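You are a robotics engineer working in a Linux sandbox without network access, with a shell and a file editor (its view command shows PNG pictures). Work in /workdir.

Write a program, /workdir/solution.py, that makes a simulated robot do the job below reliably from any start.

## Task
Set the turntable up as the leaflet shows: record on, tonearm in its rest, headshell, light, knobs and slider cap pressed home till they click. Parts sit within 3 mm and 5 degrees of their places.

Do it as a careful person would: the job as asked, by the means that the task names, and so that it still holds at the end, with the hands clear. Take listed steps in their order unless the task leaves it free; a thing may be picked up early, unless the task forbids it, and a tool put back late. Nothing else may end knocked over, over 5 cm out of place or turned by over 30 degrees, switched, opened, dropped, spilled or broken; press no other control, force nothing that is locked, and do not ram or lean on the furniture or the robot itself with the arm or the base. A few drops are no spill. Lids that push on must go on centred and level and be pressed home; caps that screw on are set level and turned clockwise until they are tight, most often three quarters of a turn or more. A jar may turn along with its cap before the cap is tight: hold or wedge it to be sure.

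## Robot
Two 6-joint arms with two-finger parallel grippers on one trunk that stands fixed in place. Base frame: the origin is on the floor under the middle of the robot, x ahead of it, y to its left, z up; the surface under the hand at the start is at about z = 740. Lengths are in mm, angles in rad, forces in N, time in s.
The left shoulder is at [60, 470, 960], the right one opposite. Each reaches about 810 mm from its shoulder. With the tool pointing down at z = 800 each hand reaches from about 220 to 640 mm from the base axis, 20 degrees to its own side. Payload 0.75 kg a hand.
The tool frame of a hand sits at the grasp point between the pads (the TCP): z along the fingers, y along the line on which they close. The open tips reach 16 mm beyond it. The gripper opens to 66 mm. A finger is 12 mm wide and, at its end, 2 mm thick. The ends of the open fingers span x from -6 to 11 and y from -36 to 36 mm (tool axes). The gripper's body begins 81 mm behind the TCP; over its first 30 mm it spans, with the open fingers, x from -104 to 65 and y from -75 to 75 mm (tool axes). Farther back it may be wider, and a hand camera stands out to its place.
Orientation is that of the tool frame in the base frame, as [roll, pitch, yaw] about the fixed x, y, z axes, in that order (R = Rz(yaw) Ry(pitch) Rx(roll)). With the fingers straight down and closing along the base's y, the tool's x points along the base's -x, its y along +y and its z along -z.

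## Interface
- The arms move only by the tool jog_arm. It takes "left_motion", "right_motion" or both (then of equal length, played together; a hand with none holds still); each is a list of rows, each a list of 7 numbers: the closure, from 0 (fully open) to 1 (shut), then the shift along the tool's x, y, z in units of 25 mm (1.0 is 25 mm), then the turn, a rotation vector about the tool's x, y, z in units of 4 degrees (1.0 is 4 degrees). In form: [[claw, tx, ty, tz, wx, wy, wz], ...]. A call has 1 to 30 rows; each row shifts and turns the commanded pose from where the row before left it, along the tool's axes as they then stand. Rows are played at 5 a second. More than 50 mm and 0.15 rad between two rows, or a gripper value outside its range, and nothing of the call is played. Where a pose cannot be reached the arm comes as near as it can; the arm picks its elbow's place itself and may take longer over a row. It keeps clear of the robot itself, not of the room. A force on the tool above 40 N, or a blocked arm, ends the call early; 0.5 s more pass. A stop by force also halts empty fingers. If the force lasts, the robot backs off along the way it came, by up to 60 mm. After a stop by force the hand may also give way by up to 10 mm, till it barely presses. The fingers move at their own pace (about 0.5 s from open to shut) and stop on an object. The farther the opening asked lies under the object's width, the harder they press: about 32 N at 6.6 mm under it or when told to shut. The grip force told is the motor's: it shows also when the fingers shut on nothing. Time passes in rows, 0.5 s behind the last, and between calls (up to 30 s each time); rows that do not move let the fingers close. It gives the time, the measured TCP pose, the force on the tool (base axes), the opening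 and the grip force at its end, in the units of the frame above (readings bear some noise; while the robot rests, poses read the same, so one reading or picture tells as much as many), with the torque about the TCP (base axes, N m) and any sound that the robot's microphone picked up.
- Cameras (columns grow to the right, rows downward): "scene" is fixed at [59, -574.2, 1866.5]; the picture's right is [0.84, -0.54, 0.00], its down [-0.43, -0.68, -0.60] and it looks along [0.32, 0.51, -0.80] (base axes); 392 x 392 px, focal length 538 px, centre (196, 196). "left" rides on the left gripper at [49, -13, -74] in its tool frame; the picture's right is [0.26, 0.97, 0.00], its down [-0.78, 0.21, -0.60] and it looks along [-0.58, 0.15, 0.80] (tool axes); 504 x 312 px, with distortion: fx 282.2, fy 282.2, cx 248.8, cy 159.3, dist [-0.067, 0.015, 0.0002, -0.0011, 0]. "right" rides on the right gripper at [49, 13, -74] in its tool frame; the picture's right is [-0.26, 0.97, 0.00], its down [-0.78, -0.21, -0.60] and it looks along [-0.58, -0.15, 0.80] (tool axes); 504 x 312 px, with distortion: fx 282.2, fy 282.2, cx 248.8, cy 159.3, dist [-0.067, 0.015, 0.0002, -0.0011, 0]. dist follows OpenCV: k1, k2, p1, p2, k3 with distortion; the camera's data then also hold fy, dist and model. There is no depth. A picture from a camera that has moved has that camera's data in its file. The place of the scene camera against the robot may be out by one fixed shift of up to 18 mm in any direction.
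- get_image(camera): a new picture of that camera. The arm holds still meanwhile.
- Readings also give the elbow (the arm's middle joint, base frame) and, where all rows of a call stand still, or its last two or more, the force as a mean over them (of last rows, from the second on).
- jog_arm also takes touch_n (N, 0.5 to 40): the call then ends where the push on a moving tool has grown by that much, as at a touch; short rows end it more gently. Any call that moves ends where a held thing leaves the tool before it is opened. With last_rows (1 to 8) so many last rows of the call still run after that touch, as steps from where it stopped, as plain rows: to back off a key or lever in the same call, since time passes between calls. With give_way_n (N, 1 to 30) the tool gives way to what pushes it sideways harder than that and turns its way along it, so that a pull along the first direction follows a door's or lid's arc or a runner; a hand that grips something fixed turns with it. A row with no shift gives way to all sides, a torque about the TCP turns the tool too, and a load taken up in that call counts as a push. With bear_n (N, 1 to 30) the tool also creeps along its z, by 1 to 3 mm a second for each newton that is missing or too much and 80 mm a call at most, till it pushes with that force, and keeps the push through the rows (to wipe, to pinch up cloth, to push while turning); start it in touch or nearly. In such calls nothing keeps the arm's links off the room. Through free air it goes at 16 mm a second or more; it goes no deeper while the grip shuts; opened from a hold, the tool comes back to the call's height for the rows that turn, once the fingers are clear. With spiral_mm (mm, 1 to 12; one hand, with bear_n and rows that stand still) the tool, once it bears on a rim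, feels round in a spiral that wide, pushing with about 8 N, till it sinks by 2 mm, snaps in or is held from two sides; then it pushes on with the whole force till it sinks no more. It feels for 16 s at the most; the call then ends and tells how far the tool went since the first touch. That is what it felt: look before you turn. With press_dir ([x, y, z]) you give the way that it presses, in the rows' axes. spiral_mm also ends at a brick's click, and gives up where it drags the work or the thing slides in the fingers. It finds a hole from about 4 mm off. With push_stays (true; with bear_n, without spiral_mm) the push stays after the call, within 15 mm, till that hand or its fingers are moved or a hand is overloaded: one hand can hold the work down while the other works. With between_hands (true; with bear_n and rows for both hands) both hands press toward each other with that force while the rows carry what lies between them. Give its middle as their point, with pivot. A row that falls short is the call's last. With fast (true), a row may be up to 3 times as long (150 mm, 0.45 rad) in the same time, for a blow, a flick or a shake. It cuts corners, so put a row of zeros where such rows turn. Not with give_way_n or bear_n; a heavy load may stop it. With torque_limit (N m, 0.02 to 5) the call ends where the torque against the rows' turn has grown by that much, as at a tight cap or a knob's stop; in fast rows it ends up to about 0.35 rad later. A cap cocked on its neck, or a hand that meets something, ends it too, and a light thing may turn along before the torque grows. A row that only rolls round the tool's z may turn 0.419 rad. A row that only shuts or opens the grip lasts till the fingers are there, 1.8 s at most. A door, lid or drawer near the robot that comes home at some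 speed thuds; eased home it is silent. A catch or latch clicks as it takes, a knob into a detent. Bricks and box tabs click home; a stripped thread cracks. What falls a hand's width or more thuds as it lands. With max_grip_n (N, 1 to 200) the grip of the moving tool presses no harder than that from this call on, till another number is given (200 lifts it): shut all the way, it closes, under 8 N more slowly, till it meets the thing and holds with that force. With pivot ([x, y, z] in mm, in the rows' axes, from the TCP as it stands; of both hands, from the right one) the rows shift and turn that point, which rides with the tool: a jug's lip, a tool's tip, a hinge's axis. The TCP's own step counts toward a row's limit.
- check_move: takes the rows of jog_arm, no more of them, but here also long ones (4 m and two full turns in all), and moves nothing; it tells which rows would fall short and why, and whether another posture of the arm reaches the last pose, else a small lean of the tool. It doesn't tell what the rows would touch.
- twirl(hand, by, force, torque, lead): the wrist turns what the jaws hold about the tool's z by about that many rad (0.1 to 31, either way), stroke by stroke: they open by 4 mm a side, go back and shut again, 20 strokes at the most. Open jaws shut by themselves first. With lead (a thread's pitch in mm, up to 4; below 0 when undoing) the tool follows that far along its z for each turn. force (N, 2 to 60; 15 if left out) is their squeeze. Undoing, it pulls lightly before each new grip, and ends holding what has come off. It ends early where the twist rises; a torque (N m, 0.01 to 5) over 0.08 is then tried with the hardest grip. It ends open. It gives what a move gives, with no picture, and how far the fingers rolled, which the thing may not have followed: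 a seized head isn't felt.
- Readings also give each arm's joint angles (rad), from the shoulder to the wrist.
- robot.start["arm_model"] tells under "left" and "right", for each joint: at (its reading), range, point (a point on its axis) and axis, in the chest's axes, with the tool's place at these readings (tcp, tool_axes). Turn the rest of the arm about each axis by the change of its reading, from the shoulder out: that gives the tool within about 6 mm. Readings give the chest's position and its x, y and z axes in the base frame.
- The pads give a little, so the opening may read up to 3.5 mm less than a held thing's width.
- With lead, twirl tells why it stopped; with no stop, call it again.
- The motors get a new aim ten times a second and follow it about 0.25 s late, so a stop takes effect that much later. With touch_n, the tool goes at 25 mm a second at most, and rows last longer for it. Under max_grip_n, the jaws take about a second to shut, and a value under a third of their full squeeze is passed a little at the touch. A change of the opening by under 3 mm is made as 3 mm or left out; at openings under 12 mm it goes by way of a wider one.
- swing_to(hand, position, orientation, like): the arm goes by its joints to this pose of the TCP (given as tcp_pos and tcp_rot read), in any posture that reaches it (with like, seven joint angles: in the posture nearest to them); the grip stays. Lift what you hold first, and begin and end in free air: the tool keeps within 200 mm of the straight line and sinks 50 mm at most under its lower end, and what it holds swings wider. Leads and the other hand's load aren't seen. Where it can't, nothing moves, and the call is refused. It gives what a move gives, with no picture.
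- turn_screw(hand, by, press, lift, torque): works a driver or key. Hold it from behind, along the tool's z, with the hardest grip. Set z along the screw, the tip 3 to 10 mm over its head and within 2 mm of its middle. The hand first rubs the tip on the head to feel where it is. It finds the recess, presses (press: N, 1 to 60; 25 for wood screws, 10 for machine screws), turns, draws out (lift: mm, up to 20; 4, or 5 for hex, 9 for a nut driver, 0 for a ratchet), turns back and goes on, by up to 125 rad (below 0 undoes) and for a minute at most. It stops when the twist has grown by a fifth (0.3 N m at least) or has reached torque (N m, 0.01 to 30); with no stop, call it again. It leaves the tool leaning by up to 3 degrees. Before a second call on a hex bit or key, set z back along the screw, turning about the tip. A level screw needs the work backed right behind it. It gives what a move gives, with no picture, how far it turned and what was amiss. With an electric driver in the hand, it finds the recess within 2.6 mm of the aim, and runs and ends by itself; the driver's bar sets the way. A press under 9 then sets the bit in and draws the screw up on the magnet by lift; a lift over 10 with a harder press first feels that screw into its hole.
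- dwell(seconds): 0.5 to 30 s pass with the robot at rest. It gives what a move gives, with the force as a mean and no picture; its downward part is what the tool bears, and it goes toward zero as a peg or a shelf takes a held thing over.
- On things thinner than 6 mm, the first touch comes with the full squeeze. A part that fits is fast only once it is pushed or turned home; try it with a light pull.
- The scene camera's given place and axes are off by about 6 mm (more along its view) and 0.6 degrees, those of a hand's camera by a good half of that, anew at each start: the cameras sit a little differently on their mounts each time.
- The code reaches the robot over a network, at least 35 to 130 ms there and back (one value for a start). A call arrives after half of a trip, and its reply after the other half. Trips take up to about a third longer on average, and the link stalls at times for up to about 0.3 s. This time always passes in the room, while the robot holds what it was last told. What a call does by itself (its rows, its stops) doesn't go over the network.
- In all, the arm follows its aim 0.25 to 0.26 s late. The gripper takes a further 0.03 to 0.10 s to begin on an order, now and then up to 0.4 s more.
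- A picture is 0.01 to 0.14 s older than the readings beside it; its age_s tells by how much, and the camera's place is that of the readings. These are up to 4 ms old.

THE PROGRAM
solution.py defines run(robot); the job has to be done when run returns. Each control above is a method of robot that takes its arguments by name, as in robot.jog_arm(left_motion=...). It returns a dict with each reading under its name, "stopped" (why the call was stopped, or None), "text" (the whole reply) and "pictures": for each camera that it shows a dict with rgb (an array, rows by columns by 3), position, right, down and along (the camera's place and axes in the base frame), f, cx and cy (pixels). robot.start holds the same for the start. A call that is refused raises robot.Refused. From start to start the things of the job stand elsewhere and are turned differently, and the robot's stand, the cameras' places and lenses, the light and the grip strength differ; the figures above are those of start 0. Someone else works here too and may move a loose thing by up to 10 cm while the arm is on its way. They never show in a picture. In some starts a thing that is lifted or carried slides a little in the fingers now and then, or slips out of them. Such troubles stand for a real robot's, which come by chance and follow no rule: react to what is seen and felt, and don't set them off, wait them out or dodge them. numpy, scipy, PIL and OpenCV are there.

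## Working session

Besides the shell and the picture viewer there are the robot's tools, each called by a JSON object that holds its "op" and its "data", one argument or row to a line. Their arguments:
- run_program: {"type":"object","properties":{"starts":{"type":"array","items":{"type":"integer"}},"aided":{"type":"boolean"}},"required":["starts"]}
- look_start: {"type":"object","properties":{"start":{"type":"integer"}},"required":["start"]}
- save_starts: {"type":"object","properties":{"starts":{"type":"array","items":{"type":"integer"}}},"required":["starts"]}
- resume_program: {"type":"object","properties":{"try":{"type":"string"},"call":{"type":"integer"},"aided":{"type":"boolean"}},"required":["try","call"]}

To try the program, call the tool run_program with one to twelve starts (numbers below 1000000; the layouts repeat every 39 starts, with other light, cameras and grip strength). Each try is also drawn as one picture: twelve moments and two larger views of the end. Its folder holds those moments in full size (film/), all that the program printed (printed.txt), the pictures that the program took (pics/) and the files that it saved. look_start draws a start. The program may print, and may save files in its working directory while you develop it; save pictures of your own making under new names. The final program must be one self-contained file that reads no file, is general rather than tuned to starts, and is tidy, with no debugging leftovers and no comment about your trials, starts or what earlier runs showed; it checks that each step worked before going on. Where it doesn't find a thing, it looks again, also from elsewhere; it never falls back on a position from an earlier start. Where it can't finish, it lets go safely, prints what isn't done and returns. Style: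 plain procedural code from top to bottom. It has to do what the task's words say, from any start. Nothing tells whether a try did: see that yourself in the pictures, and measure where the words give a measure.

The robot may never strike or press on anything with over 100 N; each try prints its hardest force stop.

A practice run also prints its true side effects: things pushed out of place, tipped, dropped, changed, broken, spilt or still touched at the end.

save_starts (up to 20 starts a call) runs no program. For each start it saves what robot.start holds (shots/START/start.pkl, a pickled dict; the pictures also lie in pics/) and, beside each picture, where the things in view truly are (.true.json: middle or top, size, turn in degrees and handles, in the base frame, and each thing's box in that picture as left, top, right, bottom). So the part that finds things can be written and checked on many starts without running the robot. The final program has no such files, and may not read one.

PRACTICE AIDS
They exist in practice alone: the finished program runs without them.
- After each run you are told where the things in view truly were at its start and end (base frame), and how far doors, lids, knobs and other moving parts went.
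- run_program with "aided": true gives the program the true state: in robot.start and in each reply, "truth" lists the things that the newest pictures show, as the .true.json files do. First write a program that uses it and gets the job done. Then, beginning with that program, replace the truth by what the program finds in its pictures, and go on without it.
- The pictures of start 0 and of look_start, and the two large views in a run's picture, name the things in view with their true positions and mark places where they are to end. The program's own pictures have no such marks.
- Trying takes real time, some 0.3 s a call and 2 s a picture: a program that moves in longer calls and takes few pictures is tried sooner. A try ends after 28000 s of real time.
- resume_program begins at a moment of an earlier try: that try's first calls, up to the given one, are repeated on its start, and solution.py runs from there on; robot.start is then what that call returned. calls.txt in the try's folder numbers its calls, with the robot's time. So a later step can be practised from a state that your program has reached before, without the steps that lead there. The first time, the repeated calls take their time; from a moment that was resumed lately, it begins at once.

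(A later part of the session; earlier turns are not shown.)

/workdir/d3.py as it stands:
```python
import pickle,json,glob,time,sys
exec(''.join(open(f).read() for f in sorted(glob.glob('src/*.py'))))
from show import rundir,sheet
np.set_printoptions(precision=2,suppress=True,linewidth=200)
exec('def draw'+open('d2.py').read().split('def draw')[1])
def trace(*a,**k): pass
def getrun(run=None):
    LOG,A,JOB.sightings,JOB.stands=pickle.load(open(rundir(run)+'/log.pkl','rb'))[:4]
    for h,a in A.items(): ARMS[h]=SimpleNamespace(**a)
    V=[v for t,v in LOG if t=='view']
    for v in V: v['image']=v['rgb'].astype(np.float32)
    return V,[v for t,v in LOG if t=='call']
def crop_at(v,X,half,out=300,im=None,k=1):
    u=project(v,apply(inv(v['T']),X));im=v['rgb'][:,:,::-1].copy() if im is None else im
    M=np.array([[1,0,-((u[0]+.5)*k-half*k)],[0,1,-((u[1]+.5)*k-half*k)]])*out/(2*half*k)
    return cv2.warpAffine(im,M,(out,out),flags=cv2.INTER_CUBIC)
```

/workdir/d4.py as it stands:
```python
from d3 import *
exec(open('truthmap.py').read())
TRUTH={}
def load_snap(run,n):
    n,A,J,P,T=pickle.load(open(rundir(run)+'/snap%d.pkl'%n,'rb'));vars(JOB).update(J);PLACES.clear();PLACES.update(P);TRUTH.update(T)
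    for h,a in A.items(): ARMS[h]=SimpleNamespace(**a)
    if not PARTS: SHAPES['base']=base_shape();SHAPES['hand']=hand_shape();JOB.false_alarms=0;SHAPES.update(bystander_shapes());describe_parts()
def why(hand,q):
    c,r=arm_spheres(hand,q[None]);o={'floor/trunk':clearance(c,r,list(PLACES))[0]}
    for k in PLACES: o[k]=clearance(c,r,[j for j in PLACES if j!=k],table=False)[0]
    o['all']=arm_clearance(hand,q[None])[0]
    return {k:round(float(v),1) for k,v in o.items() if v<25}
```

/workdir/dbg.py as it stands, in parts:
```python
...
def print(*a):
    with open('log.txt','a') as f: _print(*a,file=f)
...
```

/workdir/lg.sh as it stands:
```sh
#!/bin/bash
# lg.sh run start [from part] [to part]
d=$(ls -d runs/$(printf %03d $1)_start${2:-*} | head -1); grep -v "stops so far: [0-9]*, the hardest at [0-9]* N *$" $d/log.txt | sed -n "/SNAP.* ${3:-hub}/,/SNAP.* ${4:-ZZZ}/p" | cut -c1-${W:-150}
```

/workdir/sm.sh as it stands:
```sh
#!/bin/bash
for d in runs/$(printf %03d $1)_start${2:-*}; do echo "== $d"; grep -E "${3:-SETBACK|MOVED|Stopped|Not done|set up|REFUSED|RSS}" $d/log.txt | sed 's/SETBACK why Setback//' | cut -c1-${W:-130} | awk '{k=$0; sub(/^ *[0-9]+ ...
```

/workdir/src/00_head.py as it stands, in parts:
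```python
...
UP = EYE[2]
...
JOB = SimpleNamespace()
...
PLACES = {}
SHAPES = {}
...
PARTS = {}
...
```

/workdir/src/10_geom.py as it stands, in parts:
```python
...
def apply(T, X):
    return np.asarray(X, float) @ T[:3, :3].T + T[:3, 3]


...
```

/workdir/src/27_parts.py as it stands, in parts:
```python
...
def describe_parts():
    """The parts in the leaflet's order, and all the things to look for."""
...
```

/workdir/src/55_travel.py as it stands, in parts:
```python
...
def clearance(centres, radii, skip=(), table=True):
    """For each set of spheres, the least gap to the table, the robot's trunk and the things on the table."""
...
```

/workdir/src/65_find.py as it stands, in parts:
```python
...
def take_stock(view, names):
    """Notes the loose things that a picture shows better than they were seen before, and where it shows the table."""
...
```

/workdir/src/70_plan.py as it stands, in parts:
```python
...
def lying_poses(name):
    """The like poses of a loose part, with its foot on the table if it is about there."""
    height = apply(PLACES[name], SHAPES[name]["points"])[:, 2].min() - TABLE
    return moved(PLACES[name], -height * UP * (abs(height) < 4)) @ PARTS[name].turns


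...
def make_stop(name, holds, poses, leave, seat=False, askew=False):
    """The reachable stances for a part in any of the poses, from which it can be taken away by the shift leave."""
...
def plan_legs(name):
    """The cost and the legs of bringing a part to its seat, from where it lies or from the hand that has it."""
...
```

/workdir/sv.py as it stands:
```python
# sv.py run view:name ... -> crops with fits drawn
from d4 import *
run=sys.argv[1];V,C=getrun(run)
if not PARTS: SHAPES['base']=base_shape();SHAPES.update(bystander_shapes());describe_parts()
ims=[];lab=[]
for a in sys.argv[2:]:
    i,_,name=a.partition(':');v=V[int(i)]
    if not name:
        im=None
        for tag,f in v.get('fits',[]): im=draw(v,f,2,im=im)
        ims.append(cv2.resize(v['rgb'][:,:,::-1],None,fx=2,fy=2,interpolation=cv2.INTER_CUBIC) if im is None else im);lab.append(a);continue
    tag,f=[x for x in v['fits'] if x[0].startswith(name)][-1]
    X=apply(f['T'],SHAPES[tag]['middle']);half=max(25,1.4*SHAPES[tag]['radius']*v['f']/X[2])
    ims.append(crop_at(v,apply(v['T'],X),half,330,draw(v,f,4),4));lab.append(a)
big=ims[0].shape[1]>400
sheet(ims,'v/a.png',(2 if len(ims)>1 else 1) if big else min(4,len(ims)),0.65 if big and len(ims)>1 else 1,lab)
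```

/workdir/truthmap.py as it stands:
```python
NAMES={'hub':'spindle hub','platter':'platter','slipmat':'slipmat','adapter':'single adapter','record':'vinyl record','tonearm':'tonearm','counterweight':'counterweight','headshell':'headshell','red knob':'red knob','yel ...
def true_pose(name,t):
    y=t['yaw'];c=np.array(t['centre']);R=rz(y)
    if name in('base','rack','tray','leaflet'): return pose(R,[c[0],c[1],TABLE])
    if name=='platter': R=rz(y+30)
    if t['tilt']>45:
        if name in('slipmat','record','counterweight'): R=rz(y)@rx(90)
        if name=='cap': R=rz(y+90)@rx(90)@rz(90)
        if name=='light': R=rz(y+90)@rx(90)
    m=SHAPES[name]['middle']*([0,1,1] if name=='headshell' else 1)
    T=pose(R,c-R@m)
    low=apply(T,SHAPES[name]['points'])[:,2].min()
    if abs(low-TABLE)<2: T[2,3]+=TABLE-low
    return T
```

{"op": "run_program", "data": {
  "starts": [224,225,226,227,228,229],
  "aided": true
}}

```text
start 224: the program ran to its end; ended at 3329 s after 1550 calls; force stops 0; side effects: sd hub on the floor; picture: runs/045_start224/film.png
truly, at the start (base frame, mm): turntable base middle [519.0, -30.0, 780.0], turned -84.0 degrees; spindle hub middle [373.0, 211.0, 761.0], turned 178.0 degrees; platter middle [380.0, 358.0, 747.0], turned 75.0 degrees; slipmat middle [571.0, 288.0, 832.0], turned -90.0 degrees; single adapter middle [309.0, 17.0, 748.0], turned -111.0 degrees; vinyl record middle [629.0, 288.0, 835.0], turned -90.0 degrees; tonearm middle [532.0, -264.0, 753.0], turned -92.0 degrees; counterweight middle [551.0, -365.0, 770.0], turned -88.0 degrees; headshell middle [348.0, -154.0, 749.0], turned -93.0 degrees; target light middle [299.0, -291.0, 747.0], turned 81.0 degrees; red knob middle [481.0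, -320.0, 749.0], turned 151.0 degrees; yellow knob middle [337.0, -87.0, 749.0], turned -173.0 degrees; blue knob middle [344.0, -285.0, 749.0], turned -57.0 degrees; slider cap middle [679.0, -189.0, 747.0], turned -92.0 degrees; parts block middle [576.0, -364.0, 750.0], turned -88.0 degrees; record rack middle [601.0, 288.0, 760.0], turned -90.0 degrees
truly, at the end (base frame, mm): turntable base middle [519.0, -30.0, 780.0], turned -84.0 degrees; spindle hub middle [117.0, 266.0, 14.0], turned 89.0 degrees; platter middle [380.0, 358.0, 747.0], turned 75.0 degrees; slipmat middle [571.0, 288.0, 832.0], turned -90.0 degrees; single adapter middle [309.0, 17.0, 748.0], turned -111.0 degrees; vinyl record middle [629.0, 288.0, 835.0], turned -90.0 degrees; tonearm middle [532.0, -264.0, 753.0], turned -92.0 degrees; counterweight middle [551.0, -365.0, 770.0], turned -88.0 degrees; headshell middle [348.0, -154.0, 749.0], turned -93.0 degrees; target light middle [299.0, -291.0, 747.0], turned 81.0 degrees; red knob middle [481.0, -320.0, 749.0], turned 151.0 degrees; yellow knob middle [337.0, -87.0, 749.0], turned -173.0 degrees; blue knob middle [344.0, -285.0, 749.0], turned -57.0 degrees; slider cap middle [679.0, -189.0, 747.0], turned -92.0 degrees

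start 225: the program ran to its end; ended at 1285 s after 610 calls; force stops 0; side effects: none; picture: runs/045_start225/film.png
truly, at the start (base frame, mm): turntable base middle [609.0, -44.0, 780.0], turned -87.0 degrees; spindle hub middle [369.0, -131.0, 761.0], turned 7.0 degrees; platter middle [448.0, 265.0, 747.0], turned 118.0 degrees; slipmat middle [612.0, 287.0, 832.0], turned -96.0 degrees; single adapter middle [428.0, 91.0, 748.0], turned -7.0 degrees; vinyl record middle [670.0, 281.0, 835.0], turned -96.0 degrees; tonearm middle [600.0, -247.0, 753.0], turned -89.0 degrees; counterweight middle [548.0, -379.0, 770.0], turned -51.0 degrees; headshell middle [438.0, -210.0, 749.0], turned -117.0 degrees; target light middle [462.0, -281.0, 747.0], turned 62.0 degrees; red knob middle [748.0, -281.0, 749.0], turned -36.0 degrees; yellow knob middle [366.0, -342.0, 749.0], turned -159.0 degrees; blue knob middle [355.0, 56.0, 749.0], turned 140.0 degrees; slider cap middle [361.0, -269.0, 747.0], turned -139.0 degrees; record rack middle [641.0, 284.0, 760.0], turned -96.0 degrees
truly, at the end (base frame, mm): turntable base middle [582.0, -62.0, 780.0], turned -81.0 degrees; spindle hub middle [583.0, 3.0, 808.0], turned 110.0 degrees; platter middle [584.0, 3.0, 799.0], turned 120.0 degrees; single adapter middle [584.0, 3.0, 817.0], turned 13.0 degrees; vinyl record middle [584.0, 3.0, 810.0], turned 22.0 degrees; tonearm middle [616.0, -115.0, 812.0], turned -81.0 degrees; counterweight middle [669.0, -107.0, 815.0], turned -81.0 degrees; headshell middle [434.0, -55.0, 749.0], turned -11.0 degrees; target light middle [462.0, -281.0, 747.0], turned 62.0 degrees; red knob middle [748.0, -281.0, 749.0], turned -36.0 degrees;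 yellow knob middle [366.0, -342.0, 749.0], turned -159.0 degrees; slider cap middle [361.0, -269.0, 747.0], turned -139.0 degrees

start 226: the program ran to its end; ended at 1040 s after 521 calls; force stops 0; side effects: none; picture: runs/045_start226/film.png
truly, at the start (base frame, mm): turntable base middle [493.0, 10.0, 780.0], turned -96.0 degrees; spindle hub middle [315.0, 117.0, 761.0], turned -106.0 degrees; platter middle [341.0, 371.0, 747.0], turned -3.0 degrees; slipmat middle [535.0, 290.0, 832.0], turned -85.0 degrees; single adapter middle [280.0, -230.0, 748.0], turned -170.0 degrees; vinyl record middle [593.0, 295.0, 835.0], turned -85.0 degrees; tonearm middle [495.0, -190.0, 753.0], turned -90.0 degrees; counterweight middle [568.0, -266.0, 770.0], turned -78.0 degrees; headshell middle [289.0, -130.0, 749.0], turned -92.0 degrees; target light middle [311.0, -364.0, 747.0], turned -16.0 degrees; red knob middle [434.0, -319.0, 749.0], turned -1.0 degrees; yellow knob middle [317.0, 192.0, 749.0], turned 22.0 degrees; blue knob middle [305.0, 45.0, 749.0], turned -101.0 degrees; slider cap middle [389.0, -270.0, 747.0], turned -130.0 degrees; parts block middle [592.0, -260.0, 750.0], turned -78.0 degrees
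truly, at the end (base frame, mm): turntable base middle [493.0, 10.0, 780.0], turned -96.0 degrees; single adapter middle [511.0, 73.0, 817.0], turned 46.0 degrees; vinyl record middle [511.0, 73.0, 810.0], turned -111.0 degrees; tonearm middle [512.0, -50.0, 812.0], turned -95.0 degrees; counterweight middle [565.0, -55.0, 815.0], turned 73.0 degrees; headshell middle [380.0, 125.0, 749.0], turned 1.0 degrees; target light middle [311.0, -364.0, 747.0], turned -16.0 degrees; red knob middle [434.0, -319.0, 749.0], turned -1.0 degrees; yellow knob middle [317.0, 192.0, 749.0], turned 22.0 degrees; blue knob middle [305.0, 45.0, 749.0], turned -101.0 degrees; slider cap middle [389.0, -270.0, 747.0], turned -130.0 degrees

start 227: the program ran to its end; ended at 1558 s after 890 calls; force stops 0; side effects: none; picture: runs/045_start227/film.png
truly, at the start (base frame, mm): turntable base middle [451.0, 11.0, 780.0], turned -89.0 degrees; spindle hub middle [280.0, 145.0, 761.0], turned 117.0 degrees; platter middle [364.0, 354.0, 747.0], turned 171.0 degrees; slipmat middle [512.0, 309.0, 832.0], turned -107.0 degrees; single adapter middle [294.0, 42.0, 748.0], turned 124.0 degrees; vinyl record middle [568.0, 291.0, 835.0], turned -107.0 degrees; tonearm middle [481.0, -197.0, 753.0], turned -96.0 degrees; counterweight middle [470.0, -270.0, 770.0], turned -92.0 degrees; headshell middle [281.0, -161.0, 749.0], turned -93.0 degrees; target light middle [351.0, -261.0, 747.0], turned -167.0 degrees; red knob middle [237.0, 49.0, 749.0], turned 172.0 degrees; yellow knob middle [280.0, -292.0, 749.0], turned 28.0 degrees; blue knob middle [268.0, -103.0, 749.0], turned 41.0 degrees; slider cap middle [326.0, -200.0, 747.0], turned 76.0 degrees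; parts block middle [495.0, -270.0, 750.0], turned -92.0 degrees
truly, at the end (base frame, mm): turntable base middle [450.0, 11.0, 780.0], turned -89.0 degrees; spindle hub middle [462.0, 75.0, 808.0], turned 146.0 degrees; platter middle [462.0, 75.0, 799.0], turned 71.0 degrees; single adapter middle [462.0, 75.0, 817.0], turned -24.0 degrees; vinyl record middle [461.0, 75.0, 810.0], turned -134.0 degrees; tonearm middle [476.0, -47.0, 810.0], turned -89.0 degrees; counterweight middle [529.0, -46.0, 816.0], turned 91.0 degrees; headshell middle [383.0, -48.0, 812.0], turned -89.0 degrees; target light middle [366.0, 6.0, 813.0], turned -46.0 degrees; red knob middle [524.0, -114.0, 797.0], turned 17.0 degrees; yellow knob middle [474.0, -115.0, 797.0], turned -112.0 degrees; blue knob middle [424.0, -115.0, 797.0], turned 57.0 degrees; slider cap middle [372.0, -116.0, 796.0], turned -90.0 degrees

start 228: the program ran to its end; ended at 1780 s after 1051 calls; force stops 0; side effects: none; picture: runs/045_start228/film.png
truly, at the start (base frame, mm): turntable base middle [583.0, -45.0, 780.0], turned -92.0 degrees; spindle hub middle [463.0, 172.0, 761.0], turned 110.0 degrees; platter middle [460.0, 337.0, 747.0], turned 89.0 degrees; slipmat middle [590.0, 280.0, 832.0], turned -99.0 degrees; single adapter middle [406.0, -23.0, 748.0], turned 51.0 degrees; vinyl record middle [647.0, 271.0, 835.0], turned -99.0 degrees; tonearm middle [601.0, -250.0, 753.0], turned -91.0 degrees; counterweight middle [598.0, -330.0, 770.0], turned -80.0 degrees; headshell middle [456.0, -293.0, 749.0], turned -105.0 degrees; target light middle [506.0, -360.0, 747.0], turned -91.0 degrees; red knob middle [365.0, -343.0, 749.0], turned -169.0 degrees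; yellow knob middle [437.0, -84.0, 749.0], turned 160.0 degrees; blue knob middle [362.0, 142.0, 749.0], turned -4.0 degrees; slider cap middle [616.0, -406.0, 747.0], turned 107.0 degrees; parts block middle [623.0, -325.0, 750.0], turned -80.0 degrees; record rack middle [619.0, 275.0, 760.0], turned -99.0 degrees
truly, at the end (base frame, mm): turntable base middle [580.0, -44.0, 780.0], turned -92.0 degrees; spindle hub middle [595.0, 19.0, 808.0], turned 14.0 degrees; single adapter middle [594.0, 20.0, 817.0], turned 35.0 degrees; vinyl record middle [594.0, 20.0, 810.0], turned -95.0 degrees; tonearm middle [604.0, -103.0, 810.0], turned -92.0 degrees; counterweight middle [655.0, -105.0, 816.0], turned 88.0 degrees; headshell middle [511.0, -99.0, 812.0], turned -93.0 degrees; target light middle [496.0, -46.0, 813.0], turned -155.0 degrees; red knob middle [649.0, -172.0, 797.0], turned 127.0 degrees; yellow knob middle [599.0, -171.0, 797.0], turned 177.0 degrees; blue knob middle [549.0, -169.0, 797.0], turned 59.0 degrees; slider cap middle [497.0, -168.0, 796.0], turned 86.0 degrees

start 229: the program ran to its end; ended at 2193 s after 1427 calls; force stops 1, the hardest at 40 N; side effects: none; picture: runs/045_start229/film.png
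truly, at the start (base frame, mm): turntable base middle [409.0, 17.0, 780.0], turned -96.0 degrees; spindle hub middle [217.0, 132.0, 761.0], turned -94.0 degrees; platter middle [287.0, 290.0, 747.0], turned -83.0 degrees; slipmat middle [503.0, 296.0, 832.0], turned -94.0 degrees; single adapter middle [203.0, -48.0, 748.0], turned -88.0 degrees; vinyl record middle [561.0, 292.0, 835.0], turned -94.0 degrees; tonearm middle [429.0, -189.0, 753.0], turned -94.0 degrees; counterweight middle [371.0, -258.0, 770.0], turned -91.0 degrees; headshell middle [271.0, -198.0, 749.0], turned -97.0 degrees; target light middle [378.0, -329.0, 747.0], turned 121.0 degrees; red knob middle [209.0, -119.0, 749.0], turned 122.0 degrees; yellow knob middle [252.0, -258.0, 749.0], turned 51.0 degrees; blue knob middle [238.0, 51.0, 749.0], turned 85.0 degrees; slider cap middle [565.0, -265.0, 747.0], turned -84.0 degrees; parts block middle [396.0, -257.0, 750.0], turned -91.0 degrees; record rack middle [533.0, 294.0, 760.0], turned -94.0 degrees
truly, at the end (base frame, mm): turntable base middle [396.0, -50.0, 780.0], turned -99.0 degrees; platter middle [417.0, 12.0, 799.0], turned 69.0 degrees; vinyl record middle [417.0, 12.0, 810.0], turned 21.0 degrees; headshell middle [320.0, -96.0, 812.0], turned -99.0 degrees; target light middle [378.0, -329.0, 747.0], turned 121.0 degrees; blue knob middle [350.0, -170.0, 797.0], turned -24.0 degrees
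```

```bash
cd /workdir; W=110 ./sm.sh 45 '*' "DROP|SETBACK|Stopped|Not done|set up|CRASH|towed|force on|ends"| grep -v "has left the fingers"
```

```text
== runs/045_start224
DROP hub ([118.0, 265.0, 14.0], 124)
 273  529 ("the hub isn't to be seen")
   (x8)
Stopped: no headway with the hub (the hub isn't to be seen)
Not done: hub, platter, slipmat, adapter, record, tonearm, counterweight, headshell, red knob, yellow knob, bl
== runs/045_start225
DROP hub ([374.0, -131.0, 761.0], 0)
DROP adapter ([393.0, -71.0, 748.0], 180)
 243  414 ends votes [49.5 73.0]
 335  596 towed thing rack wanted [-26.6 8.6 -0.0] way [-24.7 7.3 -3.5] turn 20.1
 452  793 towed thing base wanted [-28.0 -27.3 0.0] way [-26.7 -18.0 0.0] turn 6.0
DROP counterweight ([453.0, -70.0, 754.0], 90)
DROP headshell ([434.0, -55.0, 749.0], 91)
 568 1021 ('there is no way to bring the headshell to its place')
   (x8)
Stopped: no headway with the headshell (there is no way to bring the headshell to its place)
Not done: headshell, red knob, yellow knob, blue knob, cap, light
== runs/045_start226
DROP hub ([467.0, 276.0, 761.0], 0)
 118  183 SETBACK why Missing('hub')
DROP adapter ([354.0, 79.0, 748.0], 180)
 262  428 ends votes [73.0 35.3]
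DROP counterweight ([265.0, -53.0, 748.0], 180)
DROP headshell ([380.0, 125.0, 749.0], 91)
 479  816 ('there is no way to bring the headshell to its place')
   (x8)
Stopped: no headway with the headshell (there is no way to bring the headshell to its place)
Not done: headshell, red knob, yellow knob, blue knob, cap, light
== runs/045_start227
DROP hub ([436.0, 302.0, 756.0], 113)
DROP adapter ([351.0, 247.0, 748.0], 0)
 238  410 ends votes [206.4 120.2]
DROP counterweight ([297.0, -24.0, 748.0], 0)
DROP headshell ([410.0, -365.0, 749.0], 91)
DROP red knob ([238.0, -351.0, 750.0], 86)
 555 1023 ends votes [83.4 62.0]
DROP blue knob ([300.0, 2.0, 750.0], 90)
 656 1192 ends votes [87.2 54.5]
   (x2)
DROP cap ([256.0, 42.0, 748.0], 0)
 745 1336 ends votes [96.0 47.8]
   (x2)
DROP light ([369.0, -224.0, 747.0], 90)
 804 1426 ends votes [91.2 25.9]
 833 1491 ("the part doesn't go in")
The turntable is set up.
== runs/045_start228
  74  111 SETBACK why Missing('hub')
DROP hub ([413.0, 247.0, 761.0], 0)
 147  232 SETBACK why Missing('base')
DROP adapter ([359.0, 11.0, 748.0], 180)
 259  416 ends votes [112.2 48.1]
 345  592 towed thing rack wanted [-26.4 9.2 0.0] way [-24.7 7.7 -1.1] turn 19.1
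DROP counterweight ([376.0, -21.0, 748.0], 180)
DROP headshell ([328.0, 26.0, 749.0], 90)
 604 1079 ("the part doesn't go in")
DROP red knob ([398.0, -130.0, 749.0], 0)
 686 1203 ends votes [103.2 52.0]
DROP blue knob ([341.0, 66.0, 750.0], 90)
 794 1373 ends votes [95.6 55.7]
   (x2)
DROP cap ([446.0, 182.0, 748.0], 180)
 889 1516 ends votes [71.2 41.1]
   (x2)
DROP light ([384.0, 24.0, 747.0], 90)
 988 1678 ends votes [78.7 60.4]
The turntable is set up.
== runs/045_start229
DROP hub ([449.0, 271.0, 765.0], 9)
DROP adapter ([457.0, 334.0, 748.0], 180)
 253  436 ends votes [116.0 44.1]
 258  458 SETBACK why Missing('adapter')
 268  470 ends votes [116.0 45.1]
 273  492 SETBACK why Missing('adapter')
 284  507 ends votes [114.0 39.2]
DROP counterweight ([517.0, -342.0, 754.0], 90)
DROP headshell ([529.0, -358.0, 749.0], 90)
 554  982 ('a swing went astray')
DROP red knob ([460.0, -379.0, 750.0], 90)
 652 1140 ends votes [-5.9 8.7]
 652 1140 SETBACK why Missing('red knob')
 661 1151 ends votes [53.6 93.0]
DROP blue knob ([453.0, -385.0, 750.0], 90)
 764 1327 ends votes [50.2 91.2]
 835 1435 ("the blue knob didn't click")
 849 1452 SETBACK why Missing('base')
     call 851 swing_to stopped (right hand): the force on the tool passed its limit at 40 N (the readings are 
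 851 1454 ('a swing went astray')
   (x2)
 858 1463 SETBACK why Missing('base')
1054 1717 ("the blue knob isn't to be seen")
   (x3)
Stopped: no headway with the blue knob (the blue knob isn't to be seen)
Not done: blue knob, cap, light
```

```bash
cd /workdir; ./lg.sh 45 226 headshell | head -30; ./lg.sh 45 225 headshell | grep -E "PLAN|DROP" | head -4; ./lg.sh 45 229 "blue knob" | grep -v "base v.*support 0.[89]" | sed -n 8,75p
```

```text
SNAP 454 headshell
 454  774 PLAN headshell 0.9 R8/7(cam below)
 460  784 headshell v91 support 0.94 count 150 surprise 1.5
 466  793 settled miss [-0.8 0.4 -0.2 -0.2 0.2 0.0]
 467  795 shut width 16.8 wanted 18.0 miss [0.7 0.3 -0.3 -0.3 -0.1 -0.2]
 469  797 headshell v92 support 0.86 count 127 surprise 0.9
 469  797 hold change [0.9 -0.2 -0.1 -0.1 -0.1 0.4]
 470  799 swing refused q [1.1 0.5 1.8 -0.1 0.2 1.9] to [1.2 0.8 1.6 -0.1 -0.3 2.7]
DROP headshell ([380.0, 125.0, 749.0], 91)
 475  812 SETBACK why Setback('the headshell has left the fingers')
 479  816 base v93 support 0.85 count 111 surprise 0.9
 479  816 PLAN headshell inf 
 479  816 PLAN headshell inf 
 479  816 PLAN headshell inf 
 479  816 PLAN headshell inf 
 479  816 PLAN headshell inf 
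 479  816 SETBACK why Setback('there is no way to bring the headshell to its place')
 483  851 base v94 support 0.94 count 431 surprise 0.7
 483  851 tonearm v94 support 0.84 count 194 surprise 1.0
 483  851 over name tonearm off [-0.0 0.6 0.1] turn 1.3
 486  854 base v95 support 0.96 count 101 surprise 0.6
 486  854 PLAN headshell inf 
 486  854 PLAN headshell inf 
 486  854 PLAN headshell inf 
 486  854 PLAN headshell inf 
 486  854 PLAN headshell inf 
 486  854 SETBACK why Setback('there is no way to bring the headshell to its place')
 489  886 base v96 support 0.95 count 98 surprise 0.5
 489  886 PLAN headshell inf 
 489  886 PLAN headshell inf 
 543  974 PLAN headshell 0.9 R7/7(cam below)
DROP headshell ([434.0, -55.0, 749.0], 91)
 568 1021 PLAN headshell inf 
 568 1021 PLAN headshell inf 
 746 1289 swing refused q [0.9 0.4 1.7 -0.1 0.4 -1.5] to [0.3 -0.2 2.7 -0.1 -0.8 -0.5]
DROP blue knob ([453.0, -385.0, 750.0], 90)
 753 1312 SETBACK why Setback('the blue knob has left the fingers')
 758 1319 base v131 support 0.00 count 0 surprise 0.0
 761 1323 blue knob v132 support 0.84 count 73 surprise 0.8
 761 1323 blue knob v132 support 1.00 count 87 surprise 0.9
 764 1327 blue knob v133 support 0.61 count 89 surprise 0.7
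 764 1327 blue knob v133 support 0.92 count 75 surprise 1.0
 764 1327 ends votes [50.2 91.2]
 764 1327 PLAN blue knob 2.9 R30/60(cam below)
 769 1333 blue knob v134 support 0.84 count 70 surprise 0.5
 774 1340 settled miss [0.5 0.8 0.0 -0.0 0.1 -0.1]
 775 1342 shut width 19.6 wanted 21 miss [-0.6 0.2 -0.6 -0.0 0.1 -0.2]
 777 1344 blue knob v135 support 0.80 count 51 surprise 1.6
 777 1344 hold change [-0.4 -0.7 -0.1 0.4 0.8 -0.7]
 787 1356 blue knob v138 support 0.98 count 51 surprise 0.8
 787 1356 hold change [-0.2 -0.0 0.1 -0.4 0.8 0.6]
 787 1356 blue knob v137 support 1.00 count 20 surprise 0.8
 789 1360 close miss [0.7 0.1 0.7 0.4 -0.0 -0.4]
 790 1362 stuck goal 6.8 left 9.4 miss [-1.4 -1.9 -0.0 -0.3 0.3 -0.2]
 792 1370 in left 2.9 miss [-1.1 -1.7 -2.9 -0.2 0.3 -0.1]
 803 1387 press n 27.5 left 0.3 miss [0.9 -0.6 -0.3 0.2 -0.3 -0.1] force [13.9 20.4 19.4]
 805 1387 blue knob v140 support 0.76 count 53 surprise 0.8
 805 1387 hold change [0.2 0.3 -0.0 0.2 -1.6 -0.3]
 805 1387 blue knob v139 support 0.92 count 26 surprise 1.2
 805 1387 aside change [0.8 -0.0 -1.9 0.0 0.6 0.0]
 809 1394 blue knob v141 support 0.85 count 71 surprise 0.6
 809 1394 result off [0.3 -0.3 0.4] tilt 2.0
 819 1409 close miss [-0.4 0.6 -0.3 0.0 0.1 -0.0]
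 833 1431 press n 32.5 left -0.2 miss [-0.5 -0.3 0.2 -0.1 0.1 -0.0] force [1.4 -1.0 37.1]
 835 1435 SETBACK why Setback("the blue knob didn't click")
 835 1435 PLAN blue knob 0.3 R7/7(cam below)
 839 1439 blue knob v143 support 0.90 count 130 surprise 1.0
 843 1446 settled miss [-0.1 0.4 0.5 -0.2 0.1 0.1]
 844 1447 shut width 20.0 wanted 21 miss [0.2 0.6 0.6 0.0 0.3 0.2]
     MOVED 844 turntable base [-3. -1.  5.] turn -1 tilt 2
     MOVED 844 red knob [-4. -1.  9.] turn 0 tilt 2
     MOVED 844 yellow knob [-3. -1.  9.] turn 0 tilt 2
 846 1449 blue knob v144 support 0.97 count 127 surprise 0.6
 846 1449 hold change [-0.4 0.1 0.0 0.6 1.3 -0.1]
     MOVED 846 turntable base [-2. -2. 12.] turn 0 tilt 7
     MOVED 846 spindle hub [-2. -1.  7.] turn -1 tilt 7
     MOVED 846 platter [-3. -2.  6.] turn 0 tilt 7
     MOVED 846 slipmat [-2.  0.  7.] turn -1 tilt 7
     MOVED 846 single adapter [-2.  0.  7.] turn 0 tilt 7
     MOVED 846 vinyl record [-3.  0.  7.] turn 0 tilt 7
     MOVED 846 tonearm [-2.  0. 17.] turn 0 tilt 90
     MOVED 846 counterweight [-2.  1. 17.] turn 0 tilt 90
     MOVED 846 headshell [-3.  1. 18.] turn 0 tilt 91
     MOVED 846 red knob [-2.  0. 23.] turn 0 tilt 7
     MOVED 846 yellow knob [-3.  0. 23.] turn 0 tilt 7
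 849 1452 base v145 support 0.06 count 286 surprise 0.3
 849 1452 base v145 support 0.14 count 246 surprise 1.9
 849 1452 SETBACK why Missing('base')
 850 1452 blue knob v146 support 0.96 count 122 surprise 1.7
 850 1452 hold change [-1.1 0.2 0.3 0.9 5.0 -0.0]
     MOVED 850 turntable base [ 22. -76.   9.] turn 10 tilt 11
     MOVED 850 spindle hub [ 10. -73.   5.] turn 9 tilt 11
     MOVED 850 platter [ 11. -74.   4.] turn 9 tilt 11
     MOVED 850 slipmat [ 11. -73.   5.] turn 9 tilt 11
     MOVED 850 single adapter [ 10. -72.   5.] turn 10 tilt 11
     MOVED 850 vinyl record [ 11. -73.   5.] turn 9 tilt 11
     MOVED 850 tonearm [ 31. -70.  12.] turn 10 tilt 90
     MOVED 850 counterweight [ 31. -61.  12.] turn 10 tilt 90
     MOVED 850 headshell [ 30. -86.  12.] turn 10 tilt 91
     MOVED 850 red knob [ 43. -63.  17.] turn 9 tilt 11
     MOVED 850 yellow knob [ 42. -71.  17.] turn 10 tilt 11
     call 851 swing_to stopped (right hand): the force on the tool passed its limit at 40 N (the readings are from after the stop); the commanded pose
```

```bash
cd /workdir; python - <<'E'
from d4 import *
V,C=getrun('45_229')
for c in C:
    if 786<=c['n']<=846:
        r=c['r'];t=[(t['centre'],t['tilt']) for t in r.get('truth') or [] if t['name']=='blue knob']
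        if r.get('heard') or c['n'] in (789,790,791,792,793,796,800,803,809,833,843) : print(c['n'],c['name'],r['clock'] if 'clock' in r else '',r.get('heard'),t,r.get('right_ft_force'))
E
grep -c "heard: snap" runs/045_start229/log.txt; grep -n "heard" runs/045_start229/log.txt | cut -c1-80; grep -h "didn't click" runs/0[34]*/log.txt | wc -l;  grep "didn't click" runs/0[34]*/log.txt | cut -c1-110
```

```text
789 jog_arm 1359.8 None [([364.0, -108.0, 810.0], 1)] [-1.3, -0.4, 3.1]
790 jog_arm 1361.6 None [([366.0, -106.0, 807.0], 0)] [-1.4, -2.4, 3.6]
791 jog_arm 1368.2 None [([366.0, -106.0, 805.0], 1)] [2.4, 2.1, 1.4]
792 jog_arm 1370.0 None [([366.0, -107.0, 800.0], 0)] [1.8, 1.0, 4.0]
793 jog_arm 1371.6 None [([366.0, -107.0, 800.0], 0)] [2.8, 2.4, 4.7]
796 jog_arm 1376.4 None [([366.0, -107.0, 799.0], 0)] [10.3, 13.4, 3.3]
800 jog_arm 1382.7 None [([365.0, -107.0, 799.0], 0)] [13.2, 18.8, 9.6]
803 jog_arm 1387.4 None [([365.0, -108.0, 798.0], 2)] [13.4, 20.1, 18.9]
809 get_image  None [([365.0, -108.0, 797.0], 0)] None
833 jog_arm 1431.3 None [([365.0, -108.0, 797.0], 0)] [0.9, -2.5, 35.7]
843 jog_arm 1445.7 None [([365.0, -108.0, 797.0], 0)] [1.4, 0.8, 1.8]
3
311:     call 614 jog_arm heard: snap snap
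356:     call 696 jog_arm heard: snap snap
376:     call 729 jog_arm heard: snap snap
11
runs/039_start89/log.txt: 519  969 SETBACK why Setback("the headshell didn't click")
runs/039_start89/log.txt: 581 1064 SETBACK why Setback("the headshell didn't click")
runs/039_start89/log.txt: 621 1136 SETBACK why Setback("the headshell didn't click")
runs/039_start89/log.txt: 704 1259 SETBACK why Setback("the headshell didn't click")
runs/039_start89/log.txt: 739 1310 SETBACK why Setback("the headshell didn't click")
runs/039_start89/log.txt: 804 1414 SETBACK why Setback("the headshell didn't click")
runs/039_start97/log.txt: 651 1197 SETBACK why Setback("the light didn't click")
runs/041_start127/log.txt: 579  980 SETBACK why Setback("the headshell didn't click")
runs/042_start131/log.txt: 465  818 SETBACK why Setback("the headshell didn't click")
runs/043_start209/log.txt: 477  780 SETBACK why Setback("the headshell didn't click")
runs/045_start229/log.txt: 835 1435 SETBACK why Setback("the blue knob didn't click")
```

```bash
cd /workdir; python - <<'E'
from d4 import *
V,C=getrun('45_226');load_snap('45_226',454);describe_parts()
JOB.handled.add('headshell')
for i in (93,95):
  v=V[i];PLACES.pop('headshell',None);JOB.evidence=dict.fromkeys(JOB.evidence,0);JOB.evidence.pop('headshell',None)
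  take_stock(v,['headshell']);T=PLACES['headshell'];print(T.round(2),JOB.evidence['headshell'])
c,L=plan_legs('headshell');print(c)
st=make_stop('headshell',PARTS['headshell'].holds,lying_poses('headshell'),22*UP);print(len(st.way))
print(clearance(apply(T,SHAPES['headshell']['points'])[None],0,['headshell'],table=False))
E
python sv.py 45_226 93 95
```

```text
[[  1.    -0.01  -0.   379.05]
 [ -0.01  -1.    -0.   108.24]
 [ -0.     0.    -1.   745.61]
 [  0.     0.     0.     1.  ]] 35.52139800786972
[[  1.     0.02   0.   378.8 ]
 [  0.02  -1.    -0.   108.62]
 [  0.     0.    -1.   745.37]
 [  0.     0.     0.     1.  ]] 46.774150013923645
inf
56
[-1.55]
```

View /workdir/v/a.png

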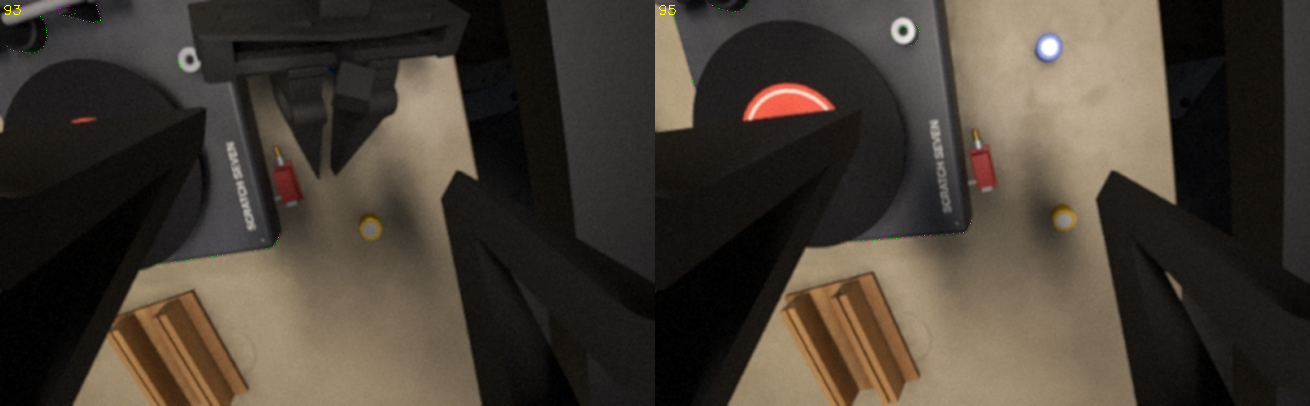

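```bash
cd /workdir; for r in 041_start127 042_start131 043_start209 039_start97; do grep -B6 -A12 "didn't click" runs/$r/log.txt | grep -E "press|click|in left|stuck|MOVED|result|PLAN" | cut -c1-130 | head -9; echo; done; grep -h -B1 " press n" runs/04[1-5]*/log.txt | grep -A1 snap | grep press | awk '{print $5, $7}' | sort -n | awk '{n[$1]++; s[$1]+=$2; q[$1]+=$2*$2} END{for(k in n) print k, n[k], s[k]/n[k], sqrt(q[k]/n[k]-(s[k]/n[k])^2)}' | sort -n; grep "heard" runs/04[1-5]*/log.txt | awk '{print $4}' | sort | uniq -c; grep -E "press n (27.5|32.5)" runs/04[1-5]*/log.txt | cut -c6-130
```

```text
 545  927 in left 6.3 miss [7.1 -2.2 -1.5 0.1 -0.3 -0.0]
 566  958 press n 17.5 left 1.2 miss [0.5 0.6 -1.2 0.1 0.1 -0.0] force [3.4 -4.1 22.0]
 576  974 press n 25.0 left 4.7 miss [4.7 0.2 -1.2 0.0 0.3 -0.3] force [-17.9 4.9 -2.5]
 579  980 SETBACK why Setback("the headshell didn't click")
 587  990 PLAN headshell 3.5 R15/15(cam below)+R37/37(cam below)

 439  770 stuck goal 3.9 left 9.5 miss [0.1 1.9 -8.4 1.0 1.3 0.1]
 440  777 in left -0.3 miss [0.1 10.7 -3.3 0.6 0.1 1.1]
 461  811 press n 17.5 left 3.6 miss [-0.8 -0.6 -3.6 -0.2 0.0 -0.2] force [2.2 3.4 23.5]
 462  812 press n 5.0 left -5.6 miss [5.2 10.7 -0.1 0.9 0.1 1.1] force [8.3 -12.3 -2.7]
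 465  818 SETBACK why Setback("the headshell didn't click")
 468  822 PLAN headshell 16.2 L45/45(cam below)

 440  725 stuck goal 5.8 left 9.8 miss [0.2 -3.3 -2.0 -0.2 0.4 -0.2]
 442  734 in left 6.5 miss [-6.3 -2.2 -4.3 0.5 0.9 -0.3]
 463  764 press n 17.5 left 2.3 miss [-1.3 -0.4 -2.3 -0.2 0.2 0.1] force [5.3 5.9 17.5]
 474  775 press n 27.5 left 3.9 miss [-3.9 1.0 -0.7 0.1 0.1 0.1] force [4.5 7.0 1.5]
 477  780 SETBACK why Setback("the headshell didn't click")
 479  782 PLAN headshell 21.2 L44/44(cam below)+L45/45(cam below)
 492  821 PLAN headshell 19.7 L45/45(cam below)
 492  821 PLAN headshell inf 
 492  821 PLAN headshell 6.7 L30/30(cam above)

 638 1176 result off [-0.2 -1.4 -1.7] tilt 3.0
 649 1193 press n 5.0 left -4.3 miss [1.4 0.7 4.3 0.2 -0.4 0.1] force [0.8 1.5 2.6]
 651 1197 SETBACK why Setback("the light didn't click")
 651 1197 PLAN light 0.3 R5/7(cam below)

7.5 1 -0.3 0
10.0 28 -0.121429 0.808154
12.5 62 -0.180645 0.611671
15.0 43 -0.302326 0.55342
17.5 43 -0.0976744 0.60559
20.0 37 -0.383784 0.502703
22.5 20 -0.445 0.599562
25.0 18 -0.561111 0.828747
27.5 13 -0.876923 0.773756
    267 jog_arm
      2 swing_to
041_start122/log.txt: 565  953 press n 27.5 left 0.1 miss [0.4 -0.8 -0.1 -0.2 -0.2 0.0] force [5.6 -3.6 19.2]
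041_start138/log.txt: 463  792 press n 27.5 left -1.3 miss [-0.3 -0.1 1.3 0.1 0.1 -0.2] force [25.0 17.9 18.5]
041_start138/log.txt: 572  963 press n 27.5 left -2.4 miss [-0.9 -0.1 2.4 0.2 0.1 0.2] force [5.8 9.2 22.7]
041_start144/log.txt: 436  706 press n 27.5 left -0.1 miss [0.5 0.9 0.2 0.2 -0.2 -0.2] force [7.3 4.7 18.8]
042_start131/log.txt: 760 1306 press n 27.5 left -0.8 miss [-0.2 2.0 0.8 0.2 0.1 -0.2] force [3.4 -0.4 24.1]
042_start138/log.txt: 447  733 press n 27.5 left -0.8 miss [-0.3 0.0 0.8 0.0 -0.0 -0.0] force [14.1 10.1 19.5]
042_start200/log.txt: 477  754 press n 27.5 left -0.7 miss [0.1 -0.4 0.7 -0.2 -0.1 -0.1] force [6.5 -4.9 18.6]
042_start202/log.txt: 508  852 press n 27.5 left -2.4 miss [1.9 -1.3 2.4 -0.3 -0.6 -0.2] force [1.6 -2.4 17.6]
042_start204/log.txt: 476  749 press n 27.5 left -0.6 miss [0.2 0.4 0.6 0.1 -0.2 -0.0] force [7.8 6.4 16.9]
043_start152/log.txt: 598  961 press n 27.5 left -0.3 miss [0.2 0.3 0.3 0.1 -0.1 0.0] force [5.2 4.0 17.9]
043_start209/log.txt: 474  775 press n 27.5 left 3.9 miss [-3.9 1.0 -0.7 0.1 0.1 0.1] force [4.5 7.0 1.5]
043_start209/log.txt: 704 1209 press n 27.5 left -0.0 miss [0.6 -0.1 0.0 -0.2 -0.2 0.2] force [1.6 -2.2 17.3]
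043_start214/log.txt: 501  789 press n 27.5 left -0.3 miss [-0.5 1.4 0.3 0.2 0.1 0.1] force [8.0 5.0 13.8]
044_start212/log.txt: 449  774 press n 27.5 left -1.3 miss [-0.1 -0.4 1.3 -0.1 0.0 0.1] force [12.9 8.8 16.3]
044_start216/log.txt: 484  784 press n 27.5 left -0.8 miss [-0.2 -0.1 0.8 -0.0 0.1 -0.2] force [11.8 9.9 19.2]
045_start229/log.txt: 803 1387 press n 27.5 left 0.3 miss [0.9 -0.6 -0.3 0.2 -0.3 -0.1] force [13.9 20.4 19.4]
045_start229/log.txt: 833 1431 press n 32.5 left -0.2 miss [-0.5 -0.3 0.2 -0.1 0.1 -0.0] force [1.4 -1.0 37.1]
```

```bash
cd /workdir; ./lg.sh 45 229 adapter record | sed -n '/DROP/,$p' | grep -v "base v" | head -24; ./lg.sh 45 226 hub platter | sed -n '/DROP/,$p' | grep -v "base v"| head -14
```

```text
DROP adapter ([457.0, 334.0, 748.0], 180)
 242  422 SETBACK why Setback('the adapter has left the fingers')
 250  433 adapter v53 support 0.94 count 110 surprise 0.9
 250  433 adapter v53 support 0.51 count 188 surprise 2.7
 253  436 adapter v54 support 0.92 count 110 surprise 1.0
 253  436 adapter v54 support 0.52 count 188 surprise 2.6
 253  436 ends votes [116.0 44.1]
 253  436 PLAN adapter 6.9 L53/37(cam above)+L23/67(cam below)
 258  458 adapter v55 support 0.47 count 116 surprise 1.3
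 258  458 adapter v55 support 0.48 count 115 surprise 1.3
 258  458 SETBACK why Missing('adapter')
 265  468 adapter v57 support 0.93 count 110 surprise 0.9
 265  468 adapter v57 support 0.52 count 189 surprise 2.8
 268  470 adapter v58 support 0.93 count 110 surprise 0.8
 268  470 adapter v58 support 0.51 count 189 surprise 3.0
 268  470 ends votes [116.0 45.1]
 268  470 PLAN adapter 7.0 L53/37(cam above)+L23/67(cam below)
 273  492 adapter v59 support 0.42 count 119 surprise 0.8
 273  492 adapter v59 support 0.44 count 116 surprise 0.8
 273  492 SETBACK why Missing('adapter')
 281  504 adapter v61 support 0.92 count 110 surprise 1.1
 281  504 adapter v61 support 0.50 count 188 surprise 2.4
 284  507 adapter v62 support 0.92 count 110 surprise 1.1
 284  507 adapter v62 support 0.51 count 188 surprise 2.5
DROP hub ([467.0, 276.0, 761.0], 0)
 109  166 SETBACK why Setback('the hub has left the fingers')
 114  172 PLAN hub 0.8 L15/15(cam above)
 118  183 hub v34 support 0.09 count 454 surprise 1.9
 118  183 hub v34 support 0.15 count 418 surprise 2.3
 118  183 SETBACK why Missing('hub')
 122  187 PLAN hub 0.7 L15/15(cam below)
 126  198 hub v36 support 0.90 count 413 surprise 1.7
 128  202 settled miss [0.7 -0.5 0.7 -0.1 -0.0 0.2]
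 129  204 shut width 35.1 wanted 36 miss [0.7 -0.7 0.9 -0.1 0.0 0.2]
 131  206 hub v37 support 0.81 count 421 surprise 1.5
 131  206 hold change [-0.1 0.8 -0.5 -0.1 0.6 -0.1]
 137  213 hub v39 support 0.84 count 421 surprise 0.5
 137  213 hold change [0.3 0.0 -0.1 -0.4 -0.2 -0.3]
```

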